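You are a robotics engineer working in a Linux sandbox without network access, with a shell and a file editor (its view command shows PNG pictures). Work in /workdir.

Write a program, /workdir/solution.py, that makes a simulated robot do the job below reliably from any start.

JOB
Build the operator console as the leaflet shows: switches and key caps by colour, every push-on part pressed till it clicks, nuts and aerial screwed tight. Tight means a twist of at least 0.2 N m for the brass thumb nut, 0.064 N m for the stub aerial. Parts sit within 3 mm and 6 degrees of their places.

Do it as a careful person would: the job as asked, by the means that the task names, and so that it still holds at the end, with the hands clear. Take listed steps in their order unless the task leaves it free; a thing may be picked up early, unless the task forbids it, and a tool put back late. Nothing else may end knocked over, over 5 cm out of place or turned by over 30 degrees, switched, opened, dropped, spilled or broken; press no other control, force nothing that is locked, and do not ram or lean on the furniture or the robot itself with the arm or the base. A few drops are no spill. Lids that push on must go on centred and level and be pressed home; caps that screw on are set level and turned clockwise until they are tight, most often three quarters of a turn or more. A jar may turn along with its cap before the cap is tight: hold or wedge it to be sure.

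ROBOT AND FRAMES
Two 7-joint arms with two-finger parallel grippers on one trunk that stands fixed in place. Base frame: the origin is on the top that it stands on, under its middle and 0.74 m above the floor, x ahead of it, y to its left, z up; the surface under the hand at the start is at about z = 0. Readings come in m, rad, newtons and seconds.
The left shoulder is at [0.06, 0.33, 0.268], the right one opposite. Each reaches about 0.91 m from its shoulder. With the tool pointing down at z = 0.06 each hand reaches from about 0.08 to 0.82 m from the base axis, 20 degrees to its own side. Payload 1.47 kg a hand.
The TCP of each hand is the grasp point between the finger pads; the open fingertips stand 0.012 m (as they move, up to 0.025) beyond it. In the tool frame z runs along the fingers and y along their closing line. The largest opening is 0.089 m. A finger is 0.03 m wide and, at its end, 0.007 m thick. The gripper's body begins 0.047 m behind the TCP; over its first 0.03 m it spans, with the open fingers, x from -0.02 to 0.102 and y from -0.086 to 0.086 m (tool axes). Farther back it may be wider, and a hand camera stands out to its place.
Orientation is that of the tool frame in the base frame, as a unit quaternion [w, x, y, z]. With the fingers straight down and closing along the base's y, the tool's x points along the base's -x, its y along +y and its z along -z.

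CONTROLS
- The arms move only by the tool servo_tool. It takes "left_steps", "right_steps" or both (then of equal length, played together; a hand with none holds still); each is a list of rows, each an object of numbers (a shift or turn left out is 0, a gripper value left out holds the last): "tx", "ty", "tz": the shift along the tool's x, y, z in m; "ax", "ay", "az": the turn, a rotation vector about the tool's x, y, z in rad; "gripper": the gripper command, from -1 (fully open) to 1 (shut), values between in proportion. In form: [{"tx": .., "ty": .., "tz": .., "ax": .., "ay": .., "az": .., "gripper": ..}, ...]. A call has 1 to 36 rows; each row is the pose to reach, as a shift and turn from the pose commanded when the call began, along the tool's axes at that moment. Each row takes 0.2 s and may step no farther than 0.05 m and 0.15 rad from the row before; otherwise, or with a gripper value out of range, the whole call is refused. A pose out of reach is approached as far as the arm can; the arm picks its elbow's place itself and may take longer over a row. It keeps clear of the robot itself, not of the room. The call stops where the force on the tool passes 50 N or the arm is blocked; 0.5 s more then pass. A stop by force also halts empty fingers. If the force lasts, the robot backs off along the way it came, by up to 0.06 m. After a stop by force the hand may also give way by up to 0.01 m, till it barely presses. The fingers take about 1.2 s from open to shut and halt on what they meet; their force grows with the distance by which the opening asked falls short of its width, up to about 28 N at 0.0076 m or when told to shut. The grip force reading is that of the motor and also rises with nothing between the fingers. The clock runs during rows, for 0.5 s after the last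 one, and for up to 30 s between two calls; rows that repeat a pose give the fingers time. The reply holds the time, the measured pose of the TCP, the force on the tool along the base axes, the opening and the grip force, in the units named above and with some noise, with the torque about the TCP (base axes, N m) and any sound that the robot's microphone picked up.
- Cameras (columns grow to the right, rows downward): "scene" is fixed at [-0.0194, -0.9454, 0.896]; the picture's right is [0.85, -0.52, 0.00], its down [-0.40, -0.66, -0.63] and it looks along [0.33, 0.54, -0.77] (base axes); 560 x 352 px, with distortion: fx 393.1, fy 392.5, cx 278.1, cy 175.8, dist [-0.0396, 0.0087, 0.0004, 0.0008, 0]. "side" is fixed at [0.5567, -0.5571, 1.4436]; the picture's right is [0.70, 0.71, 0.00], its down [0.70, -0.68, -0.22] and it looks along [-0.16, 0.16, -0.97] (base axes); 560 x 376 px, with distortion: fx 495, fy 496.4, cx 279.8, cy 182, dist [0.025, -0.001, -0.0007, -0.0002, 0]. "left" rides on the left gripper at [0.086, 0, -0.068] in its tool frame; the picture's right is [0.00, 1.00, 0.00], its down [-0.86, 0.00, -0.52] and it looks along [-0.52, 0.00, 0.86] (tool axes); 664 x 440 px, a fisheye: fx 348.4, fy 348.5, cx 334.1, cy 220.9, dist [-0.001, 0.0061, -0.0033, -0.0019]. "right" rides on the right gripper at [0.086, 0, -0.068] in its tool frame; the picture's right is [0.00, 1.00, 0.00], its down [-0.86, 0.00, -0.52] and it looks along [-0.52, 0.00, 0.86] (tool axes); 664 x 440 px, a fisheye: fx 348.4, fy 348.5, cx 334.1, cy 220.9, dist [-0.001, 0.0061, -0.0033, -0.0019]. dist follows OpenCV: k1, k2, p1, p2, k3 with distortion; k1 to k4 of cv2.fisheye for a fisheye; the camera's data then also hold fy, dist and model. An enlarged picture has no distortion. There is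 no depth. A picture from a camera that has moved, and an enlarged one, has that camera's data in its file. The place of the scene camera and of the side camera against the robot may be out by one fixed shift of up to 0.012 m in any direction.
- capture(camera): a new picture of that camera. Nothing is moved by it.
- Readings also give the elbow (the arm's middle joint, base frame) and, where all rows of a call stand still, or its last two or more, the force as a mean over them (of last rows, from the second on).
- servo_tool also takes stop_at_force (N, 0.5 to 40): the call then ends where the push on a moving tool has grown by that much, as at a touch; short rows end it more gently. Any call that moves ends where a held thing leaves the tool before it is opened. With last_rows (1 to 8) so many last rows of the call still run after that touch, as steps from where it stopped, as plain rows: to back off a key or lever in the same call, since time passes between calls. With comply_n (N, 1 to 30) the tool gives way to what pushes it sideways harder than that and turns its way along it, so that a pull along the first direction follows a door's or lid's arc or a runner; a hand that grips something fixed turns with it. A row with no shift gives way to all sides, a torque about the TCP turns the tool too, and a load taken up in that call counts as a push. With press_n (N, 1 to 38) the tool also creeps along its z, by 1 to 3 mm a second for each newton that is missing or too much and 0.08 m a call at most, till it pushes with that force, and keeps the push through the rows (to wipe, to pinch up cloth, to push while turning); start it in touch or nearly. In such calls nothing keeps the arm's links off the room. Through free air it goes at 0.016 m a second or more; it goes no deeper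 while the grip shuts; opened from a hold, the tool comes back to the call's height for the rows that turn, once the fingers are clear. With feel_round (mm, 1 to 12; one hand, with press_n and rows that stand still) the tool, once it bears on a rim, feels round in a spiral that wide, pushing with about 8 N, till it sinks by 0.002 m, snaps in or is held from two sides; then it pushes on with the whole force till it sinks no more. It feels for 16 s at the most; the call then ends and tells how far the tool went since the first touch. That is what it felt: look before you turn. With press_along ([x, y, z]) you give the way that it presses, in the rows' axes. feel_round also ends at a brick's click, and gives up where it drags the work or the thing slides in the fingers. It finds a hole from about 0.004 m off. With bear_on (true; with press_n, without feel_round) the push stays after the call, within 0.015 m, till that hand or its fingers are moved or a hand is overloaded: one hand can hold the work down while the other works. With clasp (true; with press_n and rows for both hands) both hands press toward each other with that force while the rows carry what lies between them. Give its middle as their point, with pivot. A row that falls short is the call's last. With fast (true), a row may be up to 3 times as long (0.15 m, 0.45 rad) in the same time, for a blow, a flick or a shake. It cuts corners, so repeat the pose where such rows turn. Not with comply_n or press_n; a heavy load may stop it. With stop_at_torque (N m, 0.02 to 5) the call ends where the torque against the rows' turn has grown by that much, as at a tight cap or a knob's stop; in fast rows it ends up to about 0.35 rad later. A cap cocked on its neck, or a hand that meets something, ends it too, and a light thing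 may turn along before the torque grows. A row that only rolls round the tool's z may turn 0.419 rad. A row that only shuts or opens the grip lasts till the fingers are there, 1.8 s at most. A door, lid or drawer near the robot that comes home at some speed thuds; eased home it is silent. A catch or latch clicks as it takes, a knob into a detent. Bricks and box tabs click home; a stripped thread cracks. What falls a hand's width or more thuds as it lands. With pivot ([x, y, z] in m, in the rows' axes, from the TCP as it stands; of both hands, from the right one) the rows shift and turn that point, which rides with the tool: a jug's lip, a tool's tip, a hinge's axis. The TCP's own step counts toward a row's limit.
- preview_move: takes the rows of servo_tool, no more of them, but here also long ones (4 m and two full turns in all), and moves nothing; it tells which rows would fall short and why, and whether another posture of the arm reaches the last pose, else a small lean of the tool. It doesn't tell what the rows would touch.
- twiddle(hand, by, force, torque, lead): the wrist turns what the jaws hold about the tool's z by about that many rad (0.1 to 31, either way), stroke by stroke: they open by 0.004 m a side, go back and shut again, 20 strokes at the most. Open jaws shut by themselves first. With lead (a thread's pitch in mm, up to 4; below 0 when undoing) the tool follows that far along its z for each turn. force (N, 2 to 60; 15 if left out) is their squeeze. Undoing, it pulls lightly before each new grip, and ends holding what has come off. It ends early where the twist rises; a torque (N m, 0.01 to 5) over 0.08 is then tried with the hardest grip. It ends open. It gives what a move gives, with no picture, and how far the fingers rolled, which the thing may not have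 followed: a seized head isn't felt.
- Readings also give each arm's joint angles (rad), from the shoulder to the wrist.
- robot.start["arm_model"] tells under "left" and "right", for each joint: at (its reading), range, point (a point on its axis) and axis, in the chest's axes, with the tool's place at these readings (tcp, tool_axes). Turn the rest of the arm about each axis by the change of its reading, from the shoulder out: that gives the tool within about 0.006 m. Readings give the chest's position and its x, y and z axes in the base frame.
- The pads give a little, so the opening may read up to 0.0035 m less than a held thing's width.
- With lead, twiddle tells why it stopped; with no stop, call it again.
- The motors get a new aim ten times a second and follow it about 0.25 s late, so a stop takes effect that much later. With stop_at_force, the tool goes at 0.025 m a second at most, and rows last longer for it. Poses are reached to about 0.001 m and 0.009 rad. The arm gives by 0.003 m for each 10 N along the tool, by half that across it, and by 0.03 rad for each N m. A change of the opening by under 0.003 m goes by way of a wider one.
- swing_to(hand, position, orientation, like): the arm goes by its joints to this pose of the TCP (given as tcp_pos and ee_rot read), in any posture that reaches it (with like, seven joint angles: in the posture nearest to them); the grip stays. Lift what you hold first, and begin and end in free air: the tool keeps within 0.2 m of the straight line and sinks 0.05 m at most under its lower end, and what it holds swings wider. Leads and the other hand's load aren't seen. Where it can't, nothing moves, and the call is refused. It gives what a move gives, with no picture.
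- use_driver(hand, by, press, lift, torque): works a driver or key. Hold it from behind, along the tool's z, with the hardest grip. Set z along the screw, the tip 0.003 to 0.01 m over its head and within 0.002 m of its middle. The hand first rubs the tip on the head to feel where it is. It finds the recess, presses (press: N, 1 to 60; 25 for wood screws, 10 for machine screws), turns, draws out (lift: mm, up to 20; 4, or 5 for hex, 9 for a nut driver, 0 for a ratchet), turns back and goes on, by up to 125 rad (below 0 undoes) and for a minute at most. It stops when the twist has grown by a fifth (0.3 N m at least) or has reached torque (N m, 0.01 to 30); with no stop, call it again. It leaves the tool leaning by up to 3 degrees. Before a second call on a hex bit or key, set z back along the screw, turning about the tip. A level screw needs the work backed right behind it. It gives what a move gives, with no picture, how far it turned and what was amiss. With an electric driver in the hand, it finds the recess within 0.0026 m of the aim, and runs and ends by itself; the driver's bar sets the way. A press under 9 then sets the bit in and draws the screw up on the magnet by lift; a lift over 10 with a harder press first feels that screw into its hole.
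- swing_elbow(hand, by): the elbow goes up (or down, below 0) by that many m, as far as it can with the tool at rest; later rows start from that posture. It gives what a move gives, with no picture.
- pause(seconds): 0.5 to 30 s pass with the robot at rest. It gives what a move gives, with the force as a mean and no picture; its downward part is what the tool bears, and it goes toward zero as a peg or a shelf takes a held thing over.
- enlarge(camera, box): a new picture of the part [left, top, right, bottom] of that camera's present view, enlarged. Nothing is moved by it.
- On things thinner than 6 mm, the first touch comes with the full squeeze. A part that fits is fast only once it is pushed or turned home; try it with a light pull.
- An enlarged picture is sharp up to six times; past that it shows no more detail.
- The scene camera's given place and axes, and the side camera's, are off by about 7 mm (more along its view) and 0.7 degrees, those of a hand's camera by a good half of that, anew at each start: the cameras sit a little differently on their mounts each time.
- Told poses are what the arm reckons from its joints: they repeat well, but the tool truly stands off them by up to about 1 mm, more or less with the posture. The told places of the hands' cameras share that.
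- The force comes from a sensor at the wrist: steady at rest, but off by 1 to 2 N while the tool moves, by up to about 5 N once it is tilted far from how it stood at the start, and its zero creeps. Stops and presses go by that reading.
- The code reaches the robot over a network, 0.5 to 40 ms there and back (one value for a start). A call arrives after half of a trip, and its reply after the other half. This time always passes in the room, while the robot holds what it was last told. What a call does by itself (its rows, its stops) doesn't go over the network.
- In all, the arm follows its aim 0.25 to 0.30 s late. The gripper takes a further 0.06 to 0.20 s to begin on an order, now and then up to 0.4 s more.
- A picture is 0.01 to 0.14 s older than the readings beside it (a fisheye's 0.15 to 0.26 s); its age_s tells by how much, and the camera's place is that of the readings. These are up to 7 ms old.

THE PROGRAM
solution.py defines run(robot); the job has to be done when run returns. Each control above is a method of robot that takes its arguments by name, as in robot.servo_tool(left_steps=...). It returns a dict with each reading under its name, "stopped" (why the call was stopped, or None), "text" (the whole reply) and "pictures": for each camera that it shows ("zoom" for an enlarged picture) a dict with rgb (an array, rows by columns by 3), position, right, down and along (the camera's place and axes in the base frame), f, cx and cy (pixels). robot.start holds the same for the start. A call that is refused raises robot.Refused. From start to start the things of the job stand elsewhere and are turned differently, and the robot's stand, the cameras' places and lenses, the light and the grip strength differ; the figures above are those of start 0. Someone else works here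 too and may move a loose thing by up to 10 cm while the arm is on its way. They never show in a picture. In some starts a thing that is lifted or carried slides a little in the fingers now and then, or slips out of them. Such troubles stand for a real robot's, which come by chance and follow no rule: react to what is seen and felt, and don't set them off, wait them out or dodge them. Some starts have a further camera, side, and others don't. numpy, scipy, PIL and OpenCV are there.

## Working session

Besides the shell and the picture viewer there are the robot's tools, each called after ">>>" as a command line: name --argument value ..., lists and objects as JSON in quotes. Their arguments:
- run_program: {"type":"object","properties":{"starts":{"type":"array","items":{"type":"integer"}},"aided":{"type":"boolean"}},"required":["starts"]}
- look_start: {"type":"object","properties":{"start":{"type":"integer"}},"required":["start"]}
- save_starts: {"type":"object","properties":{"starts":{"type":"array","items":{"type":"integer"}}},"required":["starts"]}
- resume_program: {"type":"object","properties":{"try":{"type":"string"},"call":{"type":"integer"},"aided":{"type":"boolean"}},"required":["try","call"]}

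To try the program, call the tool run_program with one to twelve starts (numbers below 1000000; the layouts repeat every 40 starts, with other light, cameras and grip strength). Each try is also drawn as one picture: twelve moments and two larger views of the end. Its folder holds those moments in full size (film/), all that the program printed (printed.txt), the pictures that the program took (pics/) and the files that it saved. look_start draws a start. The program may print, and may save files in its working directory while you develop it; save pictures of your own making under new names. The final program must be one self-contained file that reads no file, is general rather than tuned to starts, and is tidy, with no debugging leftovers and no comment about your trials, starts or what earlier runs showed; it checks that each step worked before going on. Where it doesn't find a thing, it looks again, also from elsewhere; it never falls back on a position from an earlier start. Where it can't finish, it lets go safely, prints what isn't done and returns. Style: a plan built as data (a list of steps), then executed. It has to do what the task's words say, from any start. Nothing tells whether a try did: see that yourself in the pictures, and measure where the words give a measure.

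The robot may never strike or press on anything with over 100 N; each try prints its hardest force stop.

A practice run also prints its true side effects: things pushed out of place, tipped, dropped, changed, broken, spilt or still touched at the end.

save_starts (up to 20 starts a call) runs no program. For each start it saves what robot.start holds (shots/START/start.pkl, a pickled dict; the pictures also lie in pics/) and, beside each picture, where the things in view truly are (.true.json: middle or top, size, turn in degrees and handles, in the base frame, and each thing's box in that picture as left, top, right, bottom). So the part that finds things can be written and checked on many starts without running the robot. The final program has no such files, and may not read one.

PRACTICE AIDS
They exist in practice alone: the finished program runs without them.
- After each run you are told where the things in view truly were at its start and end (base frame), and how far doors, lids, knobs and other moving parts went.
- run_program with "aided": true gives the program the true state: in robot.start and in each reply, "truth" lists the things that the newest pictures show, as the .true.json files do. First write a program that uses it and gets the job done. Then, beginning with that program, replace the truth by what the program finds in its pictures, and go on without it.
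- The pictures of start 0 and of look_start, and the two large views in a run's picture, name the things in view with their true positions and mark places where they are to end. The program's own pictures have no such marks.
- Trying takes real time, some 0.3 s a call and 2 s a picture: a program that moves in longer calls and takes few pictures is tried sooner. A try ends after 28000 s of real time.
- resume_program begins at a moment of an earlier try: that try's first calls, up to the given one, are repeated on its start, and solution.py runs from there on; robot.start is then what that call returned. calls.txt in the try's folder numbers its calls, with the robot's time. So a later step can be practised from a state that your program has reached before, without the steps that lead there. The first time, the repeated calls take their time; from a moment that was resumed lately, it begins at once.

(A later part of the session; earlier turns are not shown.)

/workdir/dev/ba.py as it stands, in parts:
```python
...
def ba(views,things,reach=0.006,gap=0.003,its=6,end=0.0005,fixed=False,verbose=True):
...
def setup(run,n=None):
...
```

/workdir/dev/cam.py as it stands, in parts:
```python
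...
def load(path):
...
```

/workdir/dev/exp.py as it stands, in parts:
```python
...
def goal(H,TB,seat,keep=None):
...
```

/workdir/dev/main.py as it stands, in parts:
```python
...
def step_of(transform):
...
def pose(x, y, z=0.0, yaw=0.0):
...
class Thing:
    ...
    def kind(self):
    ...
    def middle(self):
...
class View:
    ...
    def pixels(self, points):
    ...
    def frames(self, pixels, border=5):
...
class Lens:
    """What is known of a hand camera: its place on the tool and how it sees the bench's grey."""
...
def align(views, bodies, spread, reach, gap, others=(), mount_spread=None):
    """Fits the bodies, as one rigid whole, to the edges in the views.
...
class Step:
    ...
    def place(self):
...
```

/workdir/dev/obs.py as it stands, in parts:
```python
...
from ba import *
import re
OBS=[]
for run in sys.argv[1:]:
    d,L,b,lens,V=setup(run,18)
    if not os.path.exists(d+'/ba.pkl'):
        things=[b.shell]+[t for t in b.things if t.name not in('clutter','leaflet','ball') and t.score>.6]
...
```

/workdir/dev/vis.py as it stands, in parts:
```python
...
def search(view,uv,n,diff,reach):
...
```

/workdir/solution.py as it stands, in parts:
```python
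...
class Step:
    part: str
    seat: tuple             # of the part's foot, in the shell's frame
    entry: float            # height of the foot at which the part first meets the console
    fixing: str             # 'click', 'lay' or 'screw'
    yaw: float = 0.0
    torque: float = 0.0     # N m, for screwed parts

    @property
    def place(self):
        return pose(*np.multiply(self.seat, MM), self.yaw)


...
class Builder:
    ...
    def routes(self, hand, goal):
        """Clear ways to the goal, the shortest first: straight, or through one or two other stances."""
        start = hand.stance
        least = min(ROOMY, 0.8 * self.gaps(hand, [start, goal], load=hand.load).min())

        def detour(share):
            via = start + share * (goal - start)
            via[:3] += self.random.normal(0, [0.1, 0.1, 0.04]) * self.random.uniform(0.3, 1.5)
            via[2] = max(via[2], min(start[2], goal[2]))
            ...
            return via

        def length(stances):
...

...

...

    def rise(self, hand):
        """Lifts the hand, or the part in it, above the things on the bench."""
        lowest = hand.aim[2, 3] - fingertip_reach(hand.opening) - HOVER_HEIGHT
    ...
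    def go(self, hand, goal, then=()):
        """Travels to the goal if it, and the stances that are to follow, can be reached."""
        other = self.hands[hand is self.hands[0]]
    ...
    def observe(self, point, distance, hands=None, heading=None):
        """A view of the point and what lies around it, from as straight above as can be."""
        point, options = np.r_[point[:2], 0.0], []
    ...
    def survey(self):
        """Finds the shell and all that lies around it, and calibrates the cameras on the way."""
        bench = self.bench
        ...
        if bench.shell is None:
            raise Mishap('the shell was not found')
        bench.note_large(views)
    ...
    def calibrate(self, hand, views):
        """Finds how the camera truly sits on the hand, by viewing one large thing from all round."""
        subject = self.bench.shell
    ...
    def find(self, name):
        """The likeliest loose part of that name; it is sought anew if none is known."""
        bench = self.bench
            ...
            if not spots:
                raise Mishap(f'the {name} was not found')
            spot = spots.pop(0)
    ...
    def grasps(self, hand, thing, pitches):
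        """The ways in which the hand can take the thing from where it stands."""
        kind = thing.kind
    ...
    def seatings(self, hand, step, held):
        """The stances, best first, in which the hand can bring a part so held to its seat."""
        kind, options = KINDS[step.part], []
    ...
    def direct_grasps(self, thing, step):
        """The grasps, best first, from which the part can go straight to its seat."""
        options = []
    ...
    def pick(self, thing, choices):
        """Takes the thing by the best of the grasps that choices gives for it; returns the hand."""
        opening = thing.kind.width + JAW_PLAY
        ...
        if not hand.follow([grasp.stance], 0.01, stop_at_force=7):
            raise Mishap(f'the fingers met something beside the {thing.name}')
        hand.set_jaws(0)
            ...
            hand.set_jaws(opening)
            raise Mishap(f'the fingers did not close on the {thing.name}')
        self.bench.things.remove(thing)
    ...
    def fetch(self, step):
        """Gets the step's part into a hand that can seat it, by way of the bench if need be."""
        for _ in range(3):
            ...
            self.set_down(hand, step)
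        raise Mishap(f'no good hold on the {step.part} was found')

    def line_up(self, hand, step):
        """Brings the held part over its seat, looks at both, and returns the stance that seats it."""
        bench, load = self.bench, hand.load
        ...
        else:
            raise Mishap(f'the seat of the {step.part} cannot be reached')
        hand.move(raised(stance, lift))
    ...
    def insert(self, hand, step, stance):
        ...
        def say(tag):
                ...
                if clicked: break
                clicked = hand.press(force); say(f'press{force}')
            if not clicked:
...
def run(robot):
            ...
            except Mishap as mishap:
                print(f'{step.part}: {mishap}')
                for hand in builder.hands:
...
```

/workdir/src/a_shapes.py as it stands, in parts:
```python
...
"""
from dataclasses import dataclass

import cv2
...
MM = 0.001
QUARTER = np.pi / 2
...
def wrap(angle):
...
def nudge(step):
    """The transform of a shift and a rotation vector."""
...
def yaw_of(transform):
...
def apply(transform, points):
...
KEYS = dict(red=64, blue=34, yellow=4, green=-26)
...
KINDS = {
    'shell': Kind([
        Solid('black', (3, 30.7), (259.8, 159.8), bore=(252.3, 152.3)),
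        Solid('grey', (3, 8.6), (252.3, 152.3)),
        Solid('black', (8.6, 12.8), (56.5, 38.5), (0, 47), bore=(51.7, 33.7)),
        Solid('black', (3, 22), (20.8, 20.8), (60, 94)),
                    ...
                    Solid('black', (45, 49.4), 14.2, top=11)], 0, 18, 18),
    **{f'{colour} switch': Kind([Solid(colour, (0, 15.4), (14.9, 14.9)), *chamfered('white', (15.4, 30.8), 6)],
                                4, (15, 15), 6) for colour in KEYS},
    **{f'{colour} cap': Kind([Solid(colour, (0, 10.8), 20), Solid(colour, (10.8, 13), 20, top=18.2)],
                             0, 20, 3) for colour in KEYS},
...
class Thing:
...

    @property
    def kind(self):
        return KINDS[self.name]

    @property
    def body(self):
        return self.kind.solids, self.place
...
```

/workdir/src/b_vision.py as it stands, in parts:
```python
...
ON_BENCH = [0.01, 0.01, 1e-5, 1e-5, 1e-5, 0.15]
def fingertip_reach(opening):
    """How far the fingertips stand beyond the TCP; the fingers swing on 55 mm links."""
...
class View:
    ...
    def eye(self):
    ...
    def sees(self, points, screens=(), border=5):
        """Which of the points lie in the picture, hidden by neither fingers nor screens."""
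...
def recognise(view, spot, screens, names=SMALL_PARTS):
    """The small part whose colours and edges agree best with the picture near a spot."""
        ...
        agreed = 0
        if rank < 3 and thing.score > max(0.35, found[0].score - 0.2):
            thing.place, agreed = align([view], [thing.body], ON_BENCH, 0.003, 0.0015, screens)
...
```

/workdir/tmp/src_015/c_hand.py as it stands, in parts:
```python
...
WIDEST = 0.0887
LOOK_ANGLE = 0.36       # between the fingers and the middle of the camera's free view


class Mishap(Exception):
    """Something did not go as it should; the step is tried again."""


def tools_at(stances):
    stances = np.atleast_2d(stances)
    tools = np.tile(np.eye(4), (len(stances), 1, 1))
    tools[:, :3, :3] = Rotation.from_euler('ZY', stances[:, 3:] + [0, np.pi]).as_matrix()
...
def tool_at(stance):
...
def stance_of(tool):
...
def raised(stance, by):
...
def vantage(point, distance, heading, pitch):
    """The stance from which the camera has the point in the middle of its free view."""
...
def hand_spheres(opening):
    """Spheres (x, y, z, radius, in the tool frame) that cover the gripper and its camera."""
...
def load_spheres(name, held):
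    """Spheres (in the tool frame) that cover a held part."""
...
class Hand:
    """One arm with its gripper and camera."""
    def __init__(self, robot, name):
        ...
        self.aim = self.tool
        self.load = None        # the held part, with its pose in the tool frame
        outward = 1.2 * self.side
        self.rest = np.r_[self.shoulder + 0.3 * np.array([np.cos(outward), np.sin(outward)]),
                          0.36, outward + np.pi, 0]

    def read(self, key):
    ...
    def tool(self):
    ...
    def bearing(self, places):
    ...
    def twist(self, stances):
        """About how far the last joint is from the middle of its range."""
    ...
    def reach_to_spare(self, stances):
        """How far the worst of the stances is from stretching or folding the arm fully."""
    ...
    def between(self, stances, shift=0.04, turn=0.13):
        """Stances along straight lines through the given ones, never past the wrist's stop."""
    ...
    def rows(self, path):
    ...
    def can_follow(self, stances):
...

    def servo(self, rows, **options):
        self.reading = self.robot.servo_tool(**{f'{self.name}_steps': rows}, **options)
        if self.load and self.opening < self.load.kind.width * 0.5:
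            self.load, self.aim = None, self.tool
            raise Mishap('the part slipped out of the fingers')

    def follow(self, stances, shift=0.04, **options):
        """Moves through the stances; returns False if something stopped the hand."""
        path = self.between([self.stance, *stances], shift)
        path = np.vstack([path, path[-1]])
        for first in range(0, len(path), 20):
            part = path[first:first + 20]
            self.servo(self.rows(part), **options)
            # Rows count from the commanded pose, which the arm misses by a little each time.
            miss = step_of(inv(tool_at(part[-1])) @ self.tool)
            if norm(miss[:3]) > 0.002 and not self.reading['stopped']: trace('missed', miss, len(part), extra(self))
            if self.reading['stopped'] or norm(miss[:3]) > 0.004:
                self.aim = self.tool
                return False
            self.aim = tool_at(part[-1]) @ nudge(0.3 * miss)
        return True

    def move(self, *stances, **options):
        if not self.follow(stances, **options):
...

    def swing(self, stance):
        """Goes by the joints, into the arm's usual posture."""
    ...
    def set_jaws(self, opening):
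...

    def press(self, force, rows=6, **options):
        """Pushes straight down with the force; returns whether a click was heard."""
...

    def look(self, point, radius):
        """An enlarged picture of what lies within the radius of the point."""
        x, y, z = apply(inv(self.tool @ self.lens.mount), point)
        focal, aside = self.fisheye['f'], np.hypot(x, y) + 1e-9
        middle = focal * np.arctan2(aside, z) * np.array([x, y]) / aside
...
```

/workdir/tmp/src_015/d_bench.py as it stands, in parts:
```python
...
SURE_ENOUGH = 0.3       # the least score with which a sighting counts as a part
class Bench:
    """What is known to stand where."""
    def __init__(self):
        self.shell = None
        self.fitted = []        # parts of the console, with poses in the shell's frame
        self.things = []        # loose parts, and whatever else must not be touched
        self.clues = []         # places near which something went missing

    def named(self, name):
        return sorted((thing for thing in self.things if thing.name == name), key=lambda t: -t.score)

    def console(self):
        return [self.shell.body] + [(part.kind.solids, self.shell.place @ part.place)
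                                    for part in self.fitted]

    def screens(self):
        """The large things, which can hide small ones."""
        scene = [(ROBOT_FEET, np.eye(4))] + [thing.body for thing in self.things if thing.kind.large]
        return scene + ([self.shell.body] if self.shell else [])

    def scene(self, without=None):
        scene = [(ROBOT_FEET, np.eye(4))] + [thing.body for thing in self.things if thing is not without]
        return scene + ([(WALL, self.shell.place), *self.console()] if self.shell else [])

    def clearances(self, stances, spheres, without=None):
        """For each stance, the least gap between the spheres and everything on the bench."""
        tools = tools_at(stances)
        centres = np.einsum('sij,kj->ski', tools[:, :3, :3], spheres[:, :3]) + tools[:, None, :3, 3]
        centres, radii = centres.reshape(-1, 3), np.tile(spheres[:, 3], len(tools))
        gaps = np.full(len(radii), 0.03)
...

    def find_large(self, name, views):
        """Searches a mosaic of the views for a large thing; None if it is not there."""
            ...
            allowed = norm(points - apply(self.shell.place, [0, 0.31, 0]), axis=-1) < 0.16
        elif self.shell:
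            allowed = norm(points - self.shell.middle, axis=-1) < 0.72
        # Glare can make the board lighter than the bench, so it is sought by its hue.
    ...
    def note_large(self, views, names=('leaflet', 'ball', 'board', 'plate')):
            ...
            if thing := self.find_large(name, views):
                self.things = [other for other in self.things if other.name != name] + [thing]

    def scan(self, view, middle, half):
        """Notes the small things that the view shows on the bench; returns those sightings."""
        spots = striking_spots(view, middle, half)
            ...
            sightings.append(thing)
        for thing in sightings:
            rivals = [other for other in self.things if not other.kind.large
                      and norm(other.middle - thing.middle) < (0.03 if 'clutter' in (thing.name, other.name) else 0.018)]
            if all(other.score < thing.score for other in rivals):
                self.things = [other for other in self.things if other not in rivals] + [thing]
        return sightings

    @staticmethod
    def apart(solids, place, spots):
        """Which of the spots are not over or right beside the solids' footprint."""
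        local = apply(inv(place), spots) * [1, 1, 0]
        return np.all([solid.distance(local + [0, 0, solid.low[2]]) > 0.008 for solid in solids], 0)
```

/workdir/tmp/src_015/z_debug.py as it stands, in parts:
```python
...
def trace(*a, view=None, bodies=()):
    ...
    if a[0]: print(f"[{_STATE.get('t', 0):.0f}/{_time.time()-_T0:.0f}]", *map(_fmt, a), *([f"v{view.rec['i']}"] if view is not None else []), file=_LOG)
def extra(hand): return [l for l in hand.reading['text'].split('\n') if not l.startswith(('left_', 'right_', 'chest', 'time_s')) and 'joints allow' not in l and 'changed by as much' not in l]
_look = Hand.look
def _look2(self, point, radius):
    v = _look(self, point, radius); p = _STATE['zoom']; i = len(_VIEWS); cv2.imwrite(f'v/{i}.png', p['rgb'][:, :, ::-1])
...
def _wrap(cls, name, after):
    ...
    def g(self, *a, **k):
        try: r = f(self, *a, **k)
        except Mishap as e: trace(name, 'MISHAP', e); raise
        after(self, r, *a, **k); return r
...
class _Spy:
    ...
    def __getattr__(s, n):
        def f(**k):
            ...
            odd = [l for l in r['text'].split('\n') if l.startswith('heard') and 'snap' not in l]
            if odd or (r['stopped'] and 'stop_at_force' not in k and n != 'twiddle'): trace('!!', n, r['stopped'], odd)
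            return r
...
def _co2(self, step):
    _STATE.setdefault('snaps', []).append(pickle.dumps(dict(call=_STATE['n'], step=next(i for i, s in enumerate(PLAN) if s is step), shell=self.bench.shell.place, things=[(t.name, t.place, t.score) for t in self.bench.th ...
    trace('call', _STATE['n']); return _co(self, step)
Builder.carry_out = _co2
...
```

```bash
cd /workdir && grep -h "twiddle\|press5" runs/015_start3/log.txt runs/015_start10/log.txt runs/015_start12/log.txt | sed -e 's/ T \[[^]]*\]//; s/, /,/g' | cut -c1-330 | head -32; cat dev/t_rel.py; sed -n 1,60p dev/ba.py
```

```text
[610/982] press5 gap 7.30 xy [0.1,-0.3] F [-1.3,-0.5,2.5] w 0.0252 []
[674/1134] twiddle gap 2.50 xy [0.4,-0.1] F [-0.6,0.4,-0.1] w 0.0385 ['fingers rolled: 19.373','strokes: 7']
[737/1314] twiddle gap -2.20 xy [-1.2,-0.4] F [-0.7,0.2,0.1] w 0.0385 ['fingers rolled: 15.708','strokes: 6']
[761/1390] twiddle gap -3.70 xy [-0.7,-0.4] F [-0.2,-0.1,-0.3] w 0.0385 ['fingers rolled: 2.321','strokes: 3','stopped: the twist at the wrist rose to the torque asked for']
[790/1441] press5 gap 7.20 xy [-0.4,-0.4] F [-1.3,-0.2,4.5] w 0.0252 []
[853/1583] twiddle gap 3.40 xy [-0.4,-0.9] F [-0.5,0.0,-0.2] w 0.0385 ['fingers rolled: 19.024','strokes: 7']
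[915/1732] twiddle gap 0.20 xy [-0.9,-0.8] F [-0.7,-0.1,0.1] w 0.0385 ['fingers rolled: 15.533','strokes: 6']
[959/1847] twiddle gap 0.40 xy [0.4,-0.1] F [-0.4,-0.1,0.1] w 0.0393 ['fingers rolled: 3.595','strokes: 5','stopped: the twist at the wrist rose to the torque asked for']
[1339/2460] press5 gap 2.20 xy [0.3,-0.4] F [-1.2,-1.6,5.2] w 0.0177 []
[1400/2579] twiddle gap -0.30 xy [0.4,0.2] F [-0.2,-0.3,0.1] w 0.0265 ['fingers rolled: 18.326','strokes: 7']
[1420/2613] twiddle gap -0.50 xy [0.6,-0.4] F [-0.1,-0.2,-0.1] w 0.0265 ['fingers rolled: 0.192','strokes: 2','stopped: the twist at the wrist rose to the torque asked for']
[512/818] press5 gap 8.30 xy [0.2,0.6] F [-2.1,-1.1,5.7] w 0.0253 []
[575/948] twiddle gap 5.00 xy [1.2,0.7] F [-0.1,0.7,0.5] w 0.0384 ['fingers rolled: 18.151','strokes: 7']
[636/1083] twiddle gap 2.20 xy [1.9,1.7] F [0.0,0.5,0.3] w 0.0384 ['fingers rolled: 15.708','strokes: 6']
[698/1209] twiddle gap 0.10 xy [1.1,1.1] F [0.3,0.6,0.5] w 0.0384 ['fingers rolled: 7.662','strokes: 7','stopped: the twist at the wrist rose to the torque asked for']
[756/1302] press5 gap 11.00 xy [0.6,0.5] F [1.3,2.8,3.4] w 0.026 []
[820/1417] twiddle gap 7.10 xy [0.4,0.4] F [-0.3,1.0,0.3] w 0.0388 ['fingers rolled: 19.199','strokes: 7']
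[882/1540] twiddle gap 3.50 xy [0.0,0.7] F [-0.3,0.6,0.3] w 0.0388 ['fingers rolled: 15.708','strokes: 6']
[916/1616] twiddle gap 3.10 xy [0.3,0.8] F [-0.4,0.6,0.4] w 0.0395 ['fingers rolled: 3.194','strokes: 4','stopped: the twist at the wrist rose to the torque asked for']
[1695/2852] press5 gap 3.30 xy [0.2,-0.3] F [-5.7,0.2,10.0] w 0.0177 []
[1756/2968] twiddle gap 0.50 xy [0.2,0.4] F [-0.8,1.2,0.0] w 0.0264 ['fingers rolled: 18.151','strokes: 7']
[1777/3005] twiddle gap -0.10 xy [0.3,0.3] F [-0.3,1.2,0.3] w 0.0264 ['fingers rolled: 0.367','strokes: 2','stopped: the twist at the wrist rose to the torque asked for']
[469/759] press5 gap 8.70 xy [-0.8,-0.5] F [-2.7,1.0,4.2] w 0.0252 []
[533/896] twiddle gap 5.00 xy [-0.6,-0.6] F [0.1,-0.3,0.5] w 0.0384 ['fingers rolled: 19.024','strokes: 7']
[595/1027] twiddle gap 2.60 xy [-0.6,-1.0] F [-0.3,-0.3,0.4] w 0.0384 ['fingers rolled: 15.708','strokes: 6']
[642/1125] twiddle gap 1.60 xy [-0.5,-0.3] F [-0.3,0.0,0.4] w 0.0388 ['fingers rolled: 4.677','strokes: 6','stopped: the twist at the wrist rose to the torque asked for']
[673/1184] press5 gap 8.90 xy [-0.1,-0.2] F [-1.5,-0.4,3.7] w 0.0256 []
[737/1312] twiddle gap 4.30 xy [-0.8,-0.1] F [0.2,0.0,0.7] w 0.0384 ['fingers rolled: 18.5','strokes: 7']
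[800/1454] twiddle gap 0.40 xy [-0.6,-0.3] F [0.1,0.0,0.7] w 0.0384 ['fingers rolled: 16.406','strokes: 6']
[835/1536] twiddle gap -1.70 xy [-0.3,-0.4] F [0.3,0.0,0.8] w 0.0384 ['fingers rolled: 2.321','strokes: 4','stopped: the twist at the wrist rose to the torque asked for']
[1028/1913] press5 gap 4.40 xy [-0.6,0.2] F [-2.7,2.1,4.7] w 0.018 []
[1054/1973] twiddle gap 3.50 xy [-1.4,0.2] F [0.1,0.1,1.0] w 0.0264 ['fingers rolled: 3.508','strokes: 4','stopped: the twist at the wrist rose to the torque asked for']
# relative measurement: seated part against its host ('after' views) and held part ('held' views)
from refine import *
from collections import defaultdict
import copy
SEAT={'motor':8.6,'battery':8.6,'board':10.3,'encoder':13.3,'joystick':13.3,'switch':13.3,'plate':30.8,'nut':33.8,'cap':37.7,'knob':37.3,'grip':39,'aerial':22,'shell':0}
def fix(n,p): p=p.copy(); p[2,3]=SEAT[n.split()[-1]]*MM; return p
R=defaultdict(list)
for run,i,tag,name,place,occ in OBS:
    if tag!=sys.argv[1] or name=='plate': continue
    v=gv(run,i); v.lens=copy.copy(v.lens); base=v.lens.mount
    occ=[(n,fix(n,p)) for n,p in occ]; place=fix(name,place) if tag=='after' else place
    own=(KINDS[name].solids,place); deck=[k for k,(n,p) in enumerate(occ) if KINDS[n].large][-1]; B=[(KINDS[n].solids,p) for n,p in occ]
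    pl,ag=align([v],[B[deck]],[.01,.01,1e-5,1e-5,1e-5,.03],0.004,0.002,B[:deck]+B[deck+1:]+[own],[.001]*3+[.004]*3)
    C=pl@inv(B[deck][1]); B=[(s,C@p) for s,p in B]; dz=(v.eye-(v.tool@base)[:3,3])[2]*1000
    if tag=='after': own=(own[0],C@place)
    k=name.split()[-1]; onto={'cap':name.split()[0]+' switch','knob':'encoder','grip':'joystick','nut':'shell','aerial':'shell'}.get(k); ex=''
    j=[j for j,(n,p) in enumerate(occ) if n==onto]
    if j and tag=='held':
        j=j[0]; q,a2=align([v],[B[j]],[.001,.001,1e-5,1e-5,1e-5,.002],0.002,0.0007,B[:j]+B[j+1:]+[own]); d=(q[:2,3]-B[j][1][:2,3])*1000; ex=f' o{a2:.1f}[{d[0]:.1f},{d[1]:.1f}]'
    q,a=align([v],[own],[.002,.001,1e-5,1e-5,1e-5,.02],0.003,0.003 if KINDS[name].large else 0.001,B); s=step_of(inv(own[1])@q)*1000
    R[k].append(f"(h{ag:.1f} dz{dz:.1f}{ex} p{a:.1f} {s[0]:.1f},{s[1]:.1f})")
for k,v in R.items(): print(k,*v)
from view import *
def ba(views,things,reach=0.006,gap=0.003,its=6,end=0.0005,fixed=False,verbose=True):
    lenses=list({id(v.lens):v.lens for v in views}.values()); n=3*len(things)+6*len(lenses)
    for span in np.geomspace(reach,end,its):
        R=[];O=[];Wd=[];tags=[]
        for vi,v in enumerate(views):
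            for ti,t in enumerate(things):
                if not v.frames(v.pixels(t.middle[None]),-150 if t.kind.large else 20)[0] or apply(inv(v.camera),t.middle)[2]<0.03: continue
                pts,px,nr,st=expected_edges(v,[t.body],[o.body for o in things if o.kind.large and o is not t],gap if t.kind.large else gap/2)
                if len(pts)<8: continue
                seen=apply(inv(v.camera),pts); sc=v.focal/seen[:,2]; w=max(1.5,span*np.median(sc)); off,f=find_edges(v,px,nr,st,w)
                pull=np.c_[nr,-(nr*seen[:,:2]).sum(1)/seen[:,2]]*sc[:,None]; drag=pull@v.camera[:3,:3].T@t.place[:3,:3]
                r=np.zeros((len(pts),n)); r[:,3*ti:3*ti+2]=drag[:,:2]; r[:,3*ti+2]=np.cross(apply(inv(t.place),pts),drag)[:,2]
                k=3*len(things)+6*lenses.index(v.lens); r[:,k:k+6]=np.c_[-pull,-np.cross(seen,pull)]
                R.append(r[f]/sc[f,None]);O.append(off[f]/sc[f]);Wd.append(w/sc[f]);tags.append(np.tile([vi,ti],(f.sum(),1)))
        R=np.vstack(R);O=np.concatenate(O);Wd=np.concatenate(Wd);tags=np.vstack(tags); ch=np.zeros(n)
        pr=np.r_[np.tile([1e-5,1e-5,.1] if fixed else [.01,.01,.1],len(things)),np.full(6*len(lenses),.01)]**-2.
        for k in range(6):
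            e=(O-R@ch)/np.maximum(0.0003,Wd/(1.5+k)); w=1/(1+e**2)**2/0.0005**2
            ch=np.linalg.solve(R.T@(R*w[:,None])+np.diag(pr),R.T@(w*O))
        for ti,t in enumerate(things): t.place=t.place@pose(ch[3*ti],ch[3*ti+1],0,ch[3*ti+2])
        for li,l in enumerate(lenses): l.mount=l.mount@nudge(ch[3*len(things)+6*li:][:6])
    return np.median(np.abs(O-R@ch))
def fm(l): s=step_of(inv(Lens.NOMINAL)@l.mount)*1000; return f'{s[:3].round(1)} {s[3:].round(0)}'
def setup(run,n=None):
    d,L=rundata(run); s,b=snap(L,0); lens={}
    for h,(m,g) in zip(('right','left'),s['lens']): lens[h]=Lens(); lens[h].mount=m.copy(); lens[h].grey=g
    n=n or max(r['i'] for r in L['views'] if r['t']<=L['views'][9]['t']+70 and r['tool'][2,3]>0.115 and r['i']<21)+1
    V=[getview(d,L,i,lens[L['views'][i]['hand']]) for i in range(n)]
    b.shell.place=pose(*b.shell.middle[:2],0,yaw_of(b.shell.place))
    return d,L,b,lens,V
if __name__=='__main__':
    for run in sys.argv[1:]:
        d,L,b,lens,V=setup(run,18); T=tr(int(run.split('start')[1]))
        print(run,'was',fm(lens['right']),'|',fm(lens['left']))
        things=[b.shell]+[t for t in b.things if t.name not in('clutter','leaflet','ball') and t.score>.6]
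        res=ba(V,things); print('  ba ',fm(lens['right']),'|',fm(lens['left']),round(res*1000,2))
        E=[]
        for t in things:
            c=[p for nme,p,y in T if nme==t.name and norm(p[:2]-t.middle[:2])<.02]
            if c: E.append((t.middle[:2]-c[0][:2])*1000)
        print('  err mean',np.mean(E,0).round(1),'sd',np.std(E,0).round(1))
        pickle.dump({h:l.mount for h,l in lens.items()},open(d+'/ba.pkl','wb'))
        for v in V:
            t=min(things[:1]+[t for t in things if t.kind.large],key=lambda t:norm(t.middle[:2]-v.rec['point'][:2]))
            if v.rec['i']>=10:
                pl,ag=align([v],[t.body],[.002]*3+[.01]*3,0.002,0.002); s=step_of(inv(t.place)@pl)*1000
                print('    ',v.rec['i'],v.rec['hand'],t.name,round(ag,2),s[:3].round(1),s[3:].round(0))
```

```bash
cd /workdir/dev && cat > t_cal.py <<'EOF'
from ba import *
for run in sys.argv[1:]:
    d,L,b,lens,V=setup(run,20); BA=pickle.load(open(d+'/ba.pkl','rb'))
    for mode in (0,1,2):
      out=[]
      d,L,b,lens,V=setup(run,20)
      for h in ('left','right'):
        lens[h].mount=Lens.NOMINAL
        close=[v for v in V[10:] if v.rec['hand']==h and v.rec['tool'][2,3]>.05 and abs(v.rec['w']-.0887)<.002 and v.rec['t']<V[9].rec['t']+62]
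        sub=min([b.shell]+[t for t in b.things if t.name in('plate','board')],key=lambda t:norm(t.middle[:2]-close[0].rec['point'][:2]))
        close=[v for v in close if norm(v.rec['point'][:2]-sub.middle[:2])<.03]
        far=[v for v in V[:10] if v.rec['hand']==h and v.frames(v.pixels(sub.middle[None]),30)[0]]
        vs=close+(far if mode else [])
        pl=sub.place@pose(.003,.002,0,.01)
        for reach in (0.012,0.004) if mode<2 else (0.012,0.004,0.0015):
            pl,ag=align(vs,[(sub.kind.solids,pl)],[.01,.01,1e-5,1e-5,1e-5,.05],reach,0.004,mount_spread=[.005]*3+[.008]*3)
        s=step_of(inv(BA[h])@lens[h].mount)*1000
        out.append(f'{h} {sub.name} n{len(close)}+{len(far)} {ag:.2f} {s[:3].round(1)} {s[3:].round(0)}')
      print(run,mode,*out,sep=' | ')
EOF
OMP_NUM_THREADS=1 timeout 500 python3 t_cal.py 015_start0 015_start3 015_start10 015_start12
```

```text
015_start0 | 0 | left plate n3+1 0.99 [-2.3  2.2  0.6] [ 7.  9. -7.] | right shell n5+4 0.68 [ 0.6 -1.3 -0.6] [-3. -4.  3.]
015_start0 | 1 | left plate n3+1 0.93 [-0.   1.2  0.5] [ 4. -2.  7.] | right shell n5+4 0.64 [ 0.  -1.7 -0.5] [-4. -1.  1.]
015_start0 | 2 | left plate n3+1 0.92 [-0.1  1.2  0.5] [ 4. -2.  7.] | right shell n5+4 0.64 [ 0.  -1.7 -0.4] [-4. -1.  1.]
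015_start3 | 0 | left shell n4+0 0.70 [-2.1 -2.   0. ] [-6.  9. -9.] | right shell n5+2 0.72 [0.1 0.3 0.2] [ 1.  0. -5.]
015_start3 | 1 | left shell n4+0 0.70 [-2.1 -2.   0. ] [-6.  9. -9.] | right shell n5+2 0.64 [-0.5 -0.7 -0.2] [-3.  2.  1.]
015_start3 | 2 | left shell n4+0 0.68 [-2.2 -1.7  0. ] [ -5.   9. -11.] | right shell n5+2 0.64 [-0.5 -0.7 -0.2] [-3.  2.  1.]
015_start10 | 0 | left shell n3+0 0.75 [-1.7  1.2  0.4] [ 4.  8. -3.] | right shell n5+2 0.75 [0.5 1.2 0.5] [ 5. -4.  9.]
015_start10 | 1 | left shell n3+0 0.75 [-1.7  1.2  0.4] [ 4.  8. -3.] | right shell n5+2 0.69 [-0.4 -0.4  0.4] [-1.  1.  4.]
015_start10 | 2 | left shell n3+0 0.75 [-1.9  1.3  0.4] [ 4.  9. -5.] | right shell n5+2 0.69 [-0.4 -0.4  0.4] [-1.  1.  4.]
015_start12 | 0 | left shell n3+0 0.79 [-1.8  0.3 -0.1] [ 2.  8. -5.] | right shell n5+2 0.76 [1.  1.2 0.2] [ 6. -3. -7.]
015_start12 | 1 | left shell n3+0 0.79 [-1.8  0.3 -0.1] [ 2.  8. -5.] | right shell n5+2 0.77 [ 0.1 -0.   0. ] [ 1. -1.  1.]
015_start12 | 2 | left shell n3+0 0.79 [-1.8  0.4 -0.1] [ 2.  8. -5.] | right shell n5+2 0.76 [ 0.1 -0.   0. ] [ 1. -1.  1.]
```

```bash
cd /workdir && python3 - <<'EOF'
import re
p='src/c_hand.py'; s=open(p).read()
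s=s.replace('''class Mishap(Exception):
    """Something did not go as it should; the step is tried again."""
''','''class Mishap(Exception):
    """Something did not go as it should; the step is tried again."""


class Impasse(Exception):
    """The job cannot be carried on."""
''')
s=s.replace('''        self.load = None        # the held part, with its pose in the tool frame
''','''        self.load = None        # the held part, with its pose in the tool frame
        self.span = 0.0         # the opening with which it was taken
        self.clicked = False
''')
s=s.replace('''    @property
    def heard_click(self):
        sounds = [line for line in self.reading['text'].splitlines() if line.startswith('heard')]
        return any(word in line for line in sounds for word in ('snap', 'click'))
''','''    @property
    def miss(self):
        """How far the tool is from where it was sent."""
        return step_of(inv(self.aim) @ self.tool)
''')
a=s.index("    def servo(self, rows"); b=s.index("    def move(self, *stances")
s=s[:a]+'''    def servo(self, rows, **options):
        self.reading = self.robot.servo_tool(**{f'{self.name}_steps': rows}, **options)
        self.clicked |= bool(re.search(r'^heard.*(snap|click)', self.reading['text'], re.MULTILINE))
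        if self.load and self.opening < 0.7 * self.span:
            lost, self.load, self.aim = self.load, None, self.tool
            raise Loss(lost.name, (self.tool @ lost.place)[:3, 3])

    def follow(self, stances, shift=0.04, **options):
        """Moves through the stances; returns False if something stopped the hand."""
        path = self.between([self.stance, *stances], shift)
        for part in np.array_split(path, len(path) // 20 + 1):
            self.servo(self.rows([*part, part[-1]]), **options)
            self.aim = tool_at(part[-1])
            if not self.reading['stopped'] and norm(self.miss[:3]) > 0.0012:
                self.servo([{}])
            if self.reading['stopped'] or norm(self.miss[:3]) > 0.005:
                self.aim = self.tool
                return False
            # Rows count from the commanded pose, which the arm misses by a little each time.
            self.aim = self.aim @ nudge(0.3 * self.miss)
        return True

'''+s[b:]
s=s.replace('''    def swing(self, stance):''','''    def settle(self, stance):
        """Moves to the stance, and makes up for what the arm misses it by."""
        for _ in range(4):
            self.move(stance, shift=0.01)
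            self.aim = self.tool
            if norm(self.aim[:2, 3] - stance[:2]) < 0.0003:
                break

    def swing(self, stance):''')
a=s.index("    def press(self, force"); b=s.index("    def look(self, point")
s=s[:a]+'''    def let_go(self, play):
        self.load = None
        self.set_jaws(self.opening + play)

    def press(self, force, **options):
        """Pushes straight down with the force, till there is a click or the hand sinks no more."""
        for _ in range(4):
            height = self.tool[2, 3]
            down = (self.aim[:3, :3].T @ [0, 0, -1]).tolist()
            self.servo([{}] * 6, press_n=force, press_along=down, **options)
            self.aim = pose(0, 0, -ARM_GIVE * max(self.read('ft_force')[2], 0)) @ self.tool
            if options or self.clicked or height - self.tool[2, 3] < 0.0008:
                break

    def ease_off(self):
        self.follow([stance_of(self.tool)])

    def turn(self, angle, lead, torque):
        """Screws by strokes; returns how far the fingers rolled and whether the torque was reached."""
        self.reading = self.robot.twiddle(hand=self.name, by=angle, force=15, torque=torque, lead=lead)
        self.aim = self.tool
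        rolled = re.search(r'fingers rolled: (-?[\\d.]+)', self.reading['text'])
        return abs(float(rolled[1])) if rolled else 0.0, 'torque' in (self.reading['stopped'] or '')

'''+s[b:]
s=s.replace('''        x, y, z = apply(inv(self.tool @ self.lens.mount), point)
''','''        self.reading = self.robot.pause(seconds=0.5)
        x, y, z = apply(inv(self.tool @ self.lens.mount), point)
''')
s=s.replace('''LOOK_ANGLE = 0.36 ''','''ARM_GIVE = 0.0003       # metres for each newton along the tool
LOOK_ANGLE = 0.36 ''')
s=s.replace('''class Impasse(Exception):''','''class Loss(Mishap):
    """A part is no longer where it was."""

    def __init__(self, name, spot):
        super().__init__(f'the {name} is no longer where it was')
        self.spot = spot


class Impasse(Exception):''')
open(p,'w').write(s)

p='src/a_shapes.py'; s=open(p).read()
s=s.replace("from dataclasses import dataclass\n","import re\nfrom copy import copy\nfrom dataclasses import dataclass\nfrom itertools import islice\n")
open(p,'w').write(s)

p='src/d_bench.py'; s=open(p).read()
s=s.replace('''        self.fitted = []        # parts of the console, with poses in the shell's frame
''','''        self.fitted = [Thing('shell', np.eye(4))]       # the console, in the shell's frame
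''')
a=s.index("    def named(self"); b=s.index("    def screens(self)")
s=s[:a]+'''    def named(self, name):
        """The loose things of that name, the likeliest first; amid clutter they are less likely."""
        def likelihood(thing):
            amid = any(other.name == 'clutter' for other in self.near(thing.middle, 0.13))
            return thing.score - 0.2 * (amid and thing.score < 0.65)

        return sorted((thing for thing in self.things if thing.name == name), key=likelihood, reverse=True)

    def near(self, point, radius):
        """The small things within the radius of the point."""
        return [thing for thing in self.things
                if not thing.kind.large and norm(thing.middle[:2] - point[:2]) < radius]

    def forget(self, things):
        self.things = [thing for thing in self.things if thing not in things]

    def console(self, without=None):
        return [(part.kind.solids, self.shell.place @ part.place)
                for part in self.fitted if part is not without]

'''+s[b:]
s=s.replace("        return scene + ([self.shell.body] if self.shell else [])","        return scene + [body for body, part in zip(self.console(), self.fitted) if part.kind.large]")
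s=s.replace('''                self.things = [other for other in self.things if other.name != name] + [thing]''','''                self.forget(self.named(name))
                self.things.append(thing)''')
a=s.index("        for thing in sightings:\n            rivals"); b=s.index("    @staticmethod")
s=s[:a]+'''        for thing in sightings:
            rivals = [other for other in self.near(thing.middle, 0.03) if 'clutter' in (thing.name, other.name)
                      or norm(other.middle - thing.middle) < 0.018]
            if all(other.score < thing.score for other in rivals):
                self.forget(rivals)
                self.things.append(thing)

    def review(self, view, middle, half):
        """Lets a close view overrule what was known of the small things that it shows."""
        known = self.near(middle, half)
        spots = np.array([thing.middle + [0, 0, 0.01] for thing in known]).reshape(-1, 3)
        for thing, shown in zip(known, view.sees(spots, self.screens(), 60)):
            if shown:
                self.forget([thing])
                if thing.name != 'clutter' and (again := self.confirm(view, thing)):
                    self.things.append(again)
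        self.scan(view, middle, half)

    def confirm(self, view, thing):
        """The small part as the view shows it near its known place; None if it is not there."""
        seen = recognise(view, thing.middle, self.screens(), [thing.name])
        if seen.score < 0.5:
            seen = recognise(view, thing.middle, self.screens())
        return seen if seen.name == thing.name and seen.score > SURE_ENOUGH / 2 else None

'''+s[b:]
s=s.replace('''"""Notes the small things that the view shows on the bench; returns those sightings."""''','''"""Notes the small things that the view shows on the bench."""''')
open(p,'w').write(s)

p='src/b_vision.py'; s=open(p).read()
s=s.replace("if rank < 3 and thing.score > max(0.35, found[0].score - 0.2):","if rank < 3 and thing.score > max(0.27, found[0].score - 0.2):")
open(p,'w').write(s)
EOF
cat > src/e_job.py <<'EOF'
# ------------------------------------------------------------------------------ the plan

@dataclass
class Step:
    part: str
    onto: str               # the part of the console that guides it to its seat
    seat: tuple             # of the part's foot, in the shell's frame
    entry: float            # height of the foot at which the part first meets the console
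    fixing: str             # 'click', 'lay' or 'screw'
    yaw: float = 0.0
    torque: float = 0.0     # N m at which a screwed part is tight
    turns: float = 0.0      # about how often it goes round till then
    lead: float = 0.0

    @property
    def place(self):
        return pose(*np.multiply(self.seat, MM), self.yaw)

    @property
    def travel(self):
        return (self.entry - self.seat[2]) * MM


PLAN = [
    *(Step('motor', 'shell', (x, 47, 8.6), 13.9, 'click') for x in (-68, 68)),
    Step('battery', 'shell', (0, 47, 8.6), 12.8, 'lay', yaw=QUARTER),
    Step('board', 'shell', (0, -26, 10.3), 21, 'lay'),
    Step('encoder', 'board', (68, -2, 13.3), 16.9, 'click'),
    Step('joystick', 'board', (-72, -22, 13.3), 16.9, 'click'),
    *(Step(f'{colour} switch', 'board', (x, -44, 13.3), 16.9, 'click') for colour, x in KEYS.items()),
    Step('plate', 'shell', (0, 0, 30.8), 49, 'lay'),
    *(Step('nut', 'shell', (x, 30, 33.8), 42.7, 'screw', torque=0.2, turns=6, lead=1.25)
      for x in (-112, 112)),
    *(Step(f'{colour} cap', f'{colour} switch', (x, -44, 37.7), 44.1, 'click') for colour, x in KEYS.items()),
    Step('knob', 'encoder', (68, -2, 37.3), 46.2, 'click'),
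    Step('grip', 'joystick', (-72, -22, 39), 49, 'click'),
    Step('aerial', 'shell', (60, 94, 22), 28.3, 'screw', torque=0.064, turns=3, lead=1.1),
]

SURVEY = [(0.23, -0.15), (0.52, -0.15), (0.52, -0.45), (0.50, -0.75), (0.23, -0.75), (0.25, -0.45),
          (0.23, 0.15), (0.52, 0.15), (0.52, 0.45), (0.25, 0.45)]
ROOMY = 0.012           # a gap that is ample
NARROW = 0.002          # the least gap that the fingers go into
CARRY_HEIGHT = 0.065    # of a carried part's foot
HOVER_HEIGHT = 0.08     # of the empty fingertips
JAW_PLAY = 0.012        # how much wider than a part the jaws open to take it
ATTEMPTS = 8            # for each step


@dataclass
class Grasp:
    hand: Hand
    stance: np.ndarray
    held: np.ndarray        # the part's pose in the tool frame
    width: float
    cost: float             # of taking the part so
    seating: float = 0.0    # the cost of bringing it to its seat


# ------------------------------------------------------------------------------ the work

class Builder:
    def __init__(self, robot):
        self.robot, self.bench = robot, Bench()
        self.hands = [Hand(robot, 'right'), Hand(robot, 'left')]
        self.random = np.random.default_rng(0)

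    # ---- getting about

    def gaps(self, hand, stances, opening=None, load=None, without=None):
        spheres = hand_spheres(hand.opening if opening is None else opening)
        if load:
            spheres = np.vstack([spheres, load_spheres(load.name, load.place)])
        return self.bench.clearances(stances, spheres, without)

    def routes(self, hand, goal):
        """Clear ways to the goal, the shortest first: straight, or through one or two other stances."""
        start = hand.stance
        ends = self.gaps(hand, [start, goal], load=hand.load).min()
        least = min(ROOMY, ends - 0.2 * abs(ends))

        def detour(share):
            via = start + share * (goal - start)
            via[:3] += self.random.normal(0, [0.1, 0.1, 0.04]) * self.random.uniform(0.3, 1.5)
            via[2] = max(via[2], min(start[2], goal[2]))
            via[3] = self.random.choice([start[3], goal[3], hand.bearing(via) + self.random.uniform(0.6, 5.7)])
            return via

        def length(stances):
            return norm(np.diff(hand.between([start, start, *stances]), axis=0) * [1, 1, 1, 0.1, 0.1], axis=1).sum()

        def candidates():
            yield [goal]
            for shares in ([0.5], [0.15, 0.85]):
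                yield from sorted(([*map(detour, shares), goal] for _ in range(250)), key=length)

        for stances in candidates():
            path = hand.between([start, *stances], 0.015, 0.08)
            if hand.reach_to_spare(path) > min(0, hand.reach_to_spare(start)) - 0.002:
                if all(self.gaps(hand, path[first::4], load=hand.load).min() > least
                       for first in range(min(4, len(path)))):
                    yield stances

    def rise(self, hand):
        """Lifts the hand, or the part in it, above the things on the bench."""
        lowest = hand.aim[2, 3] - fingertip_reach(hand.opening) - HOVER_HEIGHT
        if hand.load:
            lowest = (hand.aim @ hand.load.place)[2, 3] - CARRY_HEIGHT
        if lowest < -0.003:
            hand.move(raised(hand.stance, -lowest), shift=0.02)

    def go(self, hand, goal, then=()):
        """Travels to the goal if it, and the stances that are to follow, can be reached."""
        other = self.hands[hand is self.hands[0]]
        if not other.resting and goal is not hand.rest:
            self.park(other)
        self.rise(hand)
        for stances in islice(self.routes(hand, goal), 3):
            if hand.can_follow([*stances, *then]):
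                hand.move(*stances)
                return True
        return False

    def park(self, hand):
        if not self.go(hand, hand.rest):
            hand.follow([raised(hand.stance, 0.33 - hand.stance[2])])
            hand.swing(hand.rest)

    # ---- looking

    def observe(self, point, distance):
        """A view of the point and what lies around it, from as straight above as can be."""
        point, options = np.r_[point[:2], 0.0], []
        for hand in self.hands:
            for turn in np.arange(-2.4, 2.5, 0.6):
                for pitch in (0.75, 0.55, 0.36, 0.18, 0):
                    stance = vantage(point, distance, hand.bearing(point) + np.pi + turn, pitch)
                    cost = abs(pitch - LOOK_ANGLE) + 0.1 * abs(turn) + norm(point[:2] - hand.shoulder)
                    if hand.reach_to_spare(stance) > 0.02:
                        options.append((cost, hand, stance))
        options = [option for option in sorted(options, key=lambda option: option[0])
                   if self.gaps(option[1], option[2], WIDEST)[0] > 2 * ROOMY]
        for _, hand, stance in options[:6]:
            if self.go(hand, stance):
                if hand.opening < WIDEST - 0.005:
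                    hand.set_jaws(WIDEST)
                return hand.look(point, 0.52 * distance)
        return None

    def survey(self):
        """Finds the shell and all that lies around it, and calibrates the cameras on the way."""
        bench = self.bench
        for hand in self.hands:
            hand.move(raised(hand.stance, max(0.35 - hand.stance[2], 0)))
            hand.swing(hand.rest)
        views = [view for spot in SURVEY if (view := self.observe(spot, 0.42))]
        for hand in self.hands:
            near = [view.image[::8, ::8] for view in views if view.lens is hand.lens][:2]
            hand.lens.grey = np.percentile(near, 45, axis=(0, 1, 2))
        bench.shell = bench.find_large('shell', views)
        if bench.shell is None:
            raise Impasse('the shell was not found')
        bench.note_large(views)
        for hand in self.hands[::-1]:
            self.calibrate(hand, views)
        bench.note_large(views)
        for leaflet in bench.named('leaflet'):
            beside = [self.observe(apply(leaflet.place, [x, 0, 0]), 0.36) for x in (0.3, -0.3)]
            views += [view for view in beside if view]
        for view in views:
            bench.scan(view, view.eye, 0.36)

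    def calibrate(self, hand, views):
        """Finds how the camera truly sits on the hand, by viewing one large thing from all round."""
        subject = self.bench.shell
        if norm(subject.middle[:2] - hand.shoulder) > 0.62:
            subject = min([subject, *self.bench.named('plate'), *self.bench.named('board')],
                          key=lambda thing: abs(norm(thing.middle[:2] - hand.shoulder) - 0.4))
        views = [view for view in views if view.lens is hand.lens and view.sees(subject.middle[None], border=30)[0]]
        for turn, pitch, distance in ((-2.3, 0, 0.2), (-1.1, 0.4, 0.33), (0, 0, 0.18), (1.1, 0.4, 0.2), (2.3, 0, 0.28)):
            stance = vantage(subject.middle, distance, hand.bearing(subject.middle) + np.pi + turn, pitch)
            if hand.reach_to_spare(stance) > 0 and self.gaps(hand, stance)[0] > 2 * ROOMY and self.go(hand, stance):
                views.append(hand.look(subject.middle, 0.15))
        if len(views) > 1:
            for reach in (0.02, 0.004):
                subject.place, _ = align(views, [subject.body], ON_BENCH, reach, 0.004,
                                         mount_spread=[0.005] * 3 + [0.008] * 3)

    def look_round(self, spot, distance, name):
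        view = self.observe(spot, distance)
        if view and KINDS[name].large:
            self.bench.note_large([view], [name])
        elif view:
            self.bench.scan(view, view.eye, 0.36)

    def find(self, name):
        """The likeliest loose part of that name; it is sought anew if none is known."""
        bench = self.bench
        spots = sorted(SURVEY, key=lambda spot: norm(spot - bench.shell.middle[:2]))
        spots += [np.add(spot, (0.08, 0.15)) for spot in spots]
        while not bench.named(name):
            if not spots:
                raise Impasse(f'the {name} was not found')
            self.look_round(np.add(spots.pop(0), self.random.normal(0, 0.015, 2)), 0.38, name)
        return bench.named(name)[0]

    def measure(self, hand, thing):
        """Looks closely at the thing and its neighbours, and returns it as it stands now."""
        bench = self.bench
        view = hand.look(thing.middle, 0.16 if thing.kind.large else 0.075)
        if thing.kind.large:
            bench.forget([thing])
            place, agreed = align([view], [thing.body], ON_BENCH, 0.008, 0.003, bench.screens())
            if agreed > 0.55:
                bench.things.append(Thing(thing.name, place, agreed))
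        else:
            bench.review(view, thing.middle, 0.085)
        for other in bench.named(thing.name):
            if norm(other.middle - thing.middle) < 0.02:
                return other
        raise Loss(thing.name, thing.middle)

    def locate(self, view, step, screens=()):
        """Corrects the console's pose, and the view's camera, by what is seen round the step's seat."""
        bench = self.bench
        deck = [part for part in bench.fitted if part.kind.large][-1]
        guide = next(part for part in bench.fitted if part.name == step.onto)
        view.lens = copy(view.lens)
        place, agreed = align([view], [(deck.kind.solids, bench.shell.place @ deck.place)],
                              [0.004, 0.004, 1e-5, 1e-5, 1e-5, 0.02], 0.004, 0.002,
                              [*bench.console(deck), *screens], [0.001] * 3 + [0.004] * 3)
        trace('deck', agreed, step_of(inv(bench.shell.place @ step.place) @ place @ inv(deck.place) @ step.place))
        if agreed < 0.35:
            raise Loss('shell', bench.shell.middle)
        bench.shell.place = place @ inv(deck.place)
        place, agreed = align([view], [(guide.kind.solids, bench.shell.place @ guide.place)],
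                              [0.001, 0.001, 1e-5, 1e-5, 1e-5, 0.002], 0.002, 0.002 if guide.kind.large else 0.0007,
                              [*bench.console(guide), *screens])
        trace('guide', agreed, step_of(inv(bench.shell.place @ step.place) @ place @ inv(guide.place) @ step.place), view=view, bodies=bench.console())
        bench.shell.place = place @ inv(guide.place)

    def find_console(self):
        """Seeks the console anew around its last place."""
        bench = self.bench
        deck = [part for part in bench.fitted if part.kind.large][-1]
        view = self.observe(bench.shell.middle, 0.42)
        found = view and bench.find_large(deck.name, [view], bench.shell.middle)
        if found:
            bench.shell.place = found.place @ inv(deck.place)

    def see_load(self, hand, view, screens):
        """The held part's pose in the tool frame as the view shows it, and how well it agrees."""
        load, kind = hand.load, hand.load.kind
        place, agreed = align([view], [(kind.solids, view.tool @ load.place)],
                              [0.002, 0.002, 1e-5, 1e-5, 1e-5, 0.02], 0.003, 0.003 if kind.large else 0.001, screens)
        free, a2 = align([view], [(kind.solids, view.tool @ load.place)],
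                              [0.004, 0.004, 0.004, 0.1, 0.1, 0.05], 0.005, 0.003 if kind.large else 0.001, screens)
        trace('held', agreed, step_of(inv(view.tool @ load.place) @ place)[[0, 1, 5]] * 1000, 'free', a2, step_of(inv(view.tool @ load.place) @ free), view=view, bodies=[(kind.solids, place)])
        return inv(view.tool) @ place, agreed

    # ---- choosing how to hold a part

    def grasps(self, hand, thing, pitches):
        """The ways in which the hand can take the thing from where it stands."""
        kind = thing.kind
        count = 2 * len(kind.widths) if kind.turns else 16
        for index in range(count):
            heading = yaw_of(thing.place) * bool(kind.turns) + index * 2 * np.pi / count
            width = kind.widths[index % len(kind.widths)]
            for pitch in pitches:
                # A leaning finger takes the part nearer to its lower corner.
                aside = 0 if kind.large else -0.016 * pitch
                corner = (0.0048 if kind.large else 0.0025) + (0.0155 - abs(aside)) * abs(np.sin(pitch))
                tips = apply(thing.place, kind.hold) * [1, 1, 0] + [0, 0, max(kind.tips, corner)]
                turned = tool_at([0, 0, 0, heading, pitch])
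                stance = np.r_[tips - apply(turned, [aside, 0, fingertip_reach(width)]), heading, pitch]
                path = np.array([raised(stance, by) for by in (0, 0.012, 0.03, 0.07)])
                spare = hand.reach_to_spare(path)
                if spare < 0:
                    continue
                gap = self.bench.clearances(path, hand_spheres(width + JAW_PLAY), thing).min()
                if gap > NARROW:
                    place = thing.place if kind.turns in (1, 2) else pose(*thing.middle, heading)
                    cost = 3 * max(0, 1 - gap / ROOMY) + max(0, 1 - spare / 0.04) + 2 * abs(pitch)
                    cost += 0.15 * abs(hand.twist(stance)) + self.random.uniform(0, 0.2)
                    yield Grasp(hand, stance, inv(tool_at(stance)) @ place, width, cost)

    def seatings(self, hand, step, held, width):
        """The stances, best first, in which the hand can bring a part so held to its seat."""
        options, count = [], KINDS[step.part].turns or 12
        for turn in np.arange(count) * 2 * np.pi / count:
            stance = stance_of(self.bench.shell.place @ step.place @ pose(0, 0, 0, turn) @ inv(held))
            path = np.array([raised(stance, by) for by in (0, 0.012, 0.03, 0.06)])
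            spare = hand.reach_to_spare(path)
            if spare > 0:
                gap = self.bench.clearances(path, hand_spheres(width + 0.006)).min()
                ease = abs(hand.twist(stance)) * (1 if step.fixing == 'screw' else 0.15)
                if gap > 0:
                    options.append((3 * max(0, 1 - gap / 0.006) + max(0, 1 - spare / 0.06) + ease, stance))
        return sorted(options, key=lambda option: option[0])

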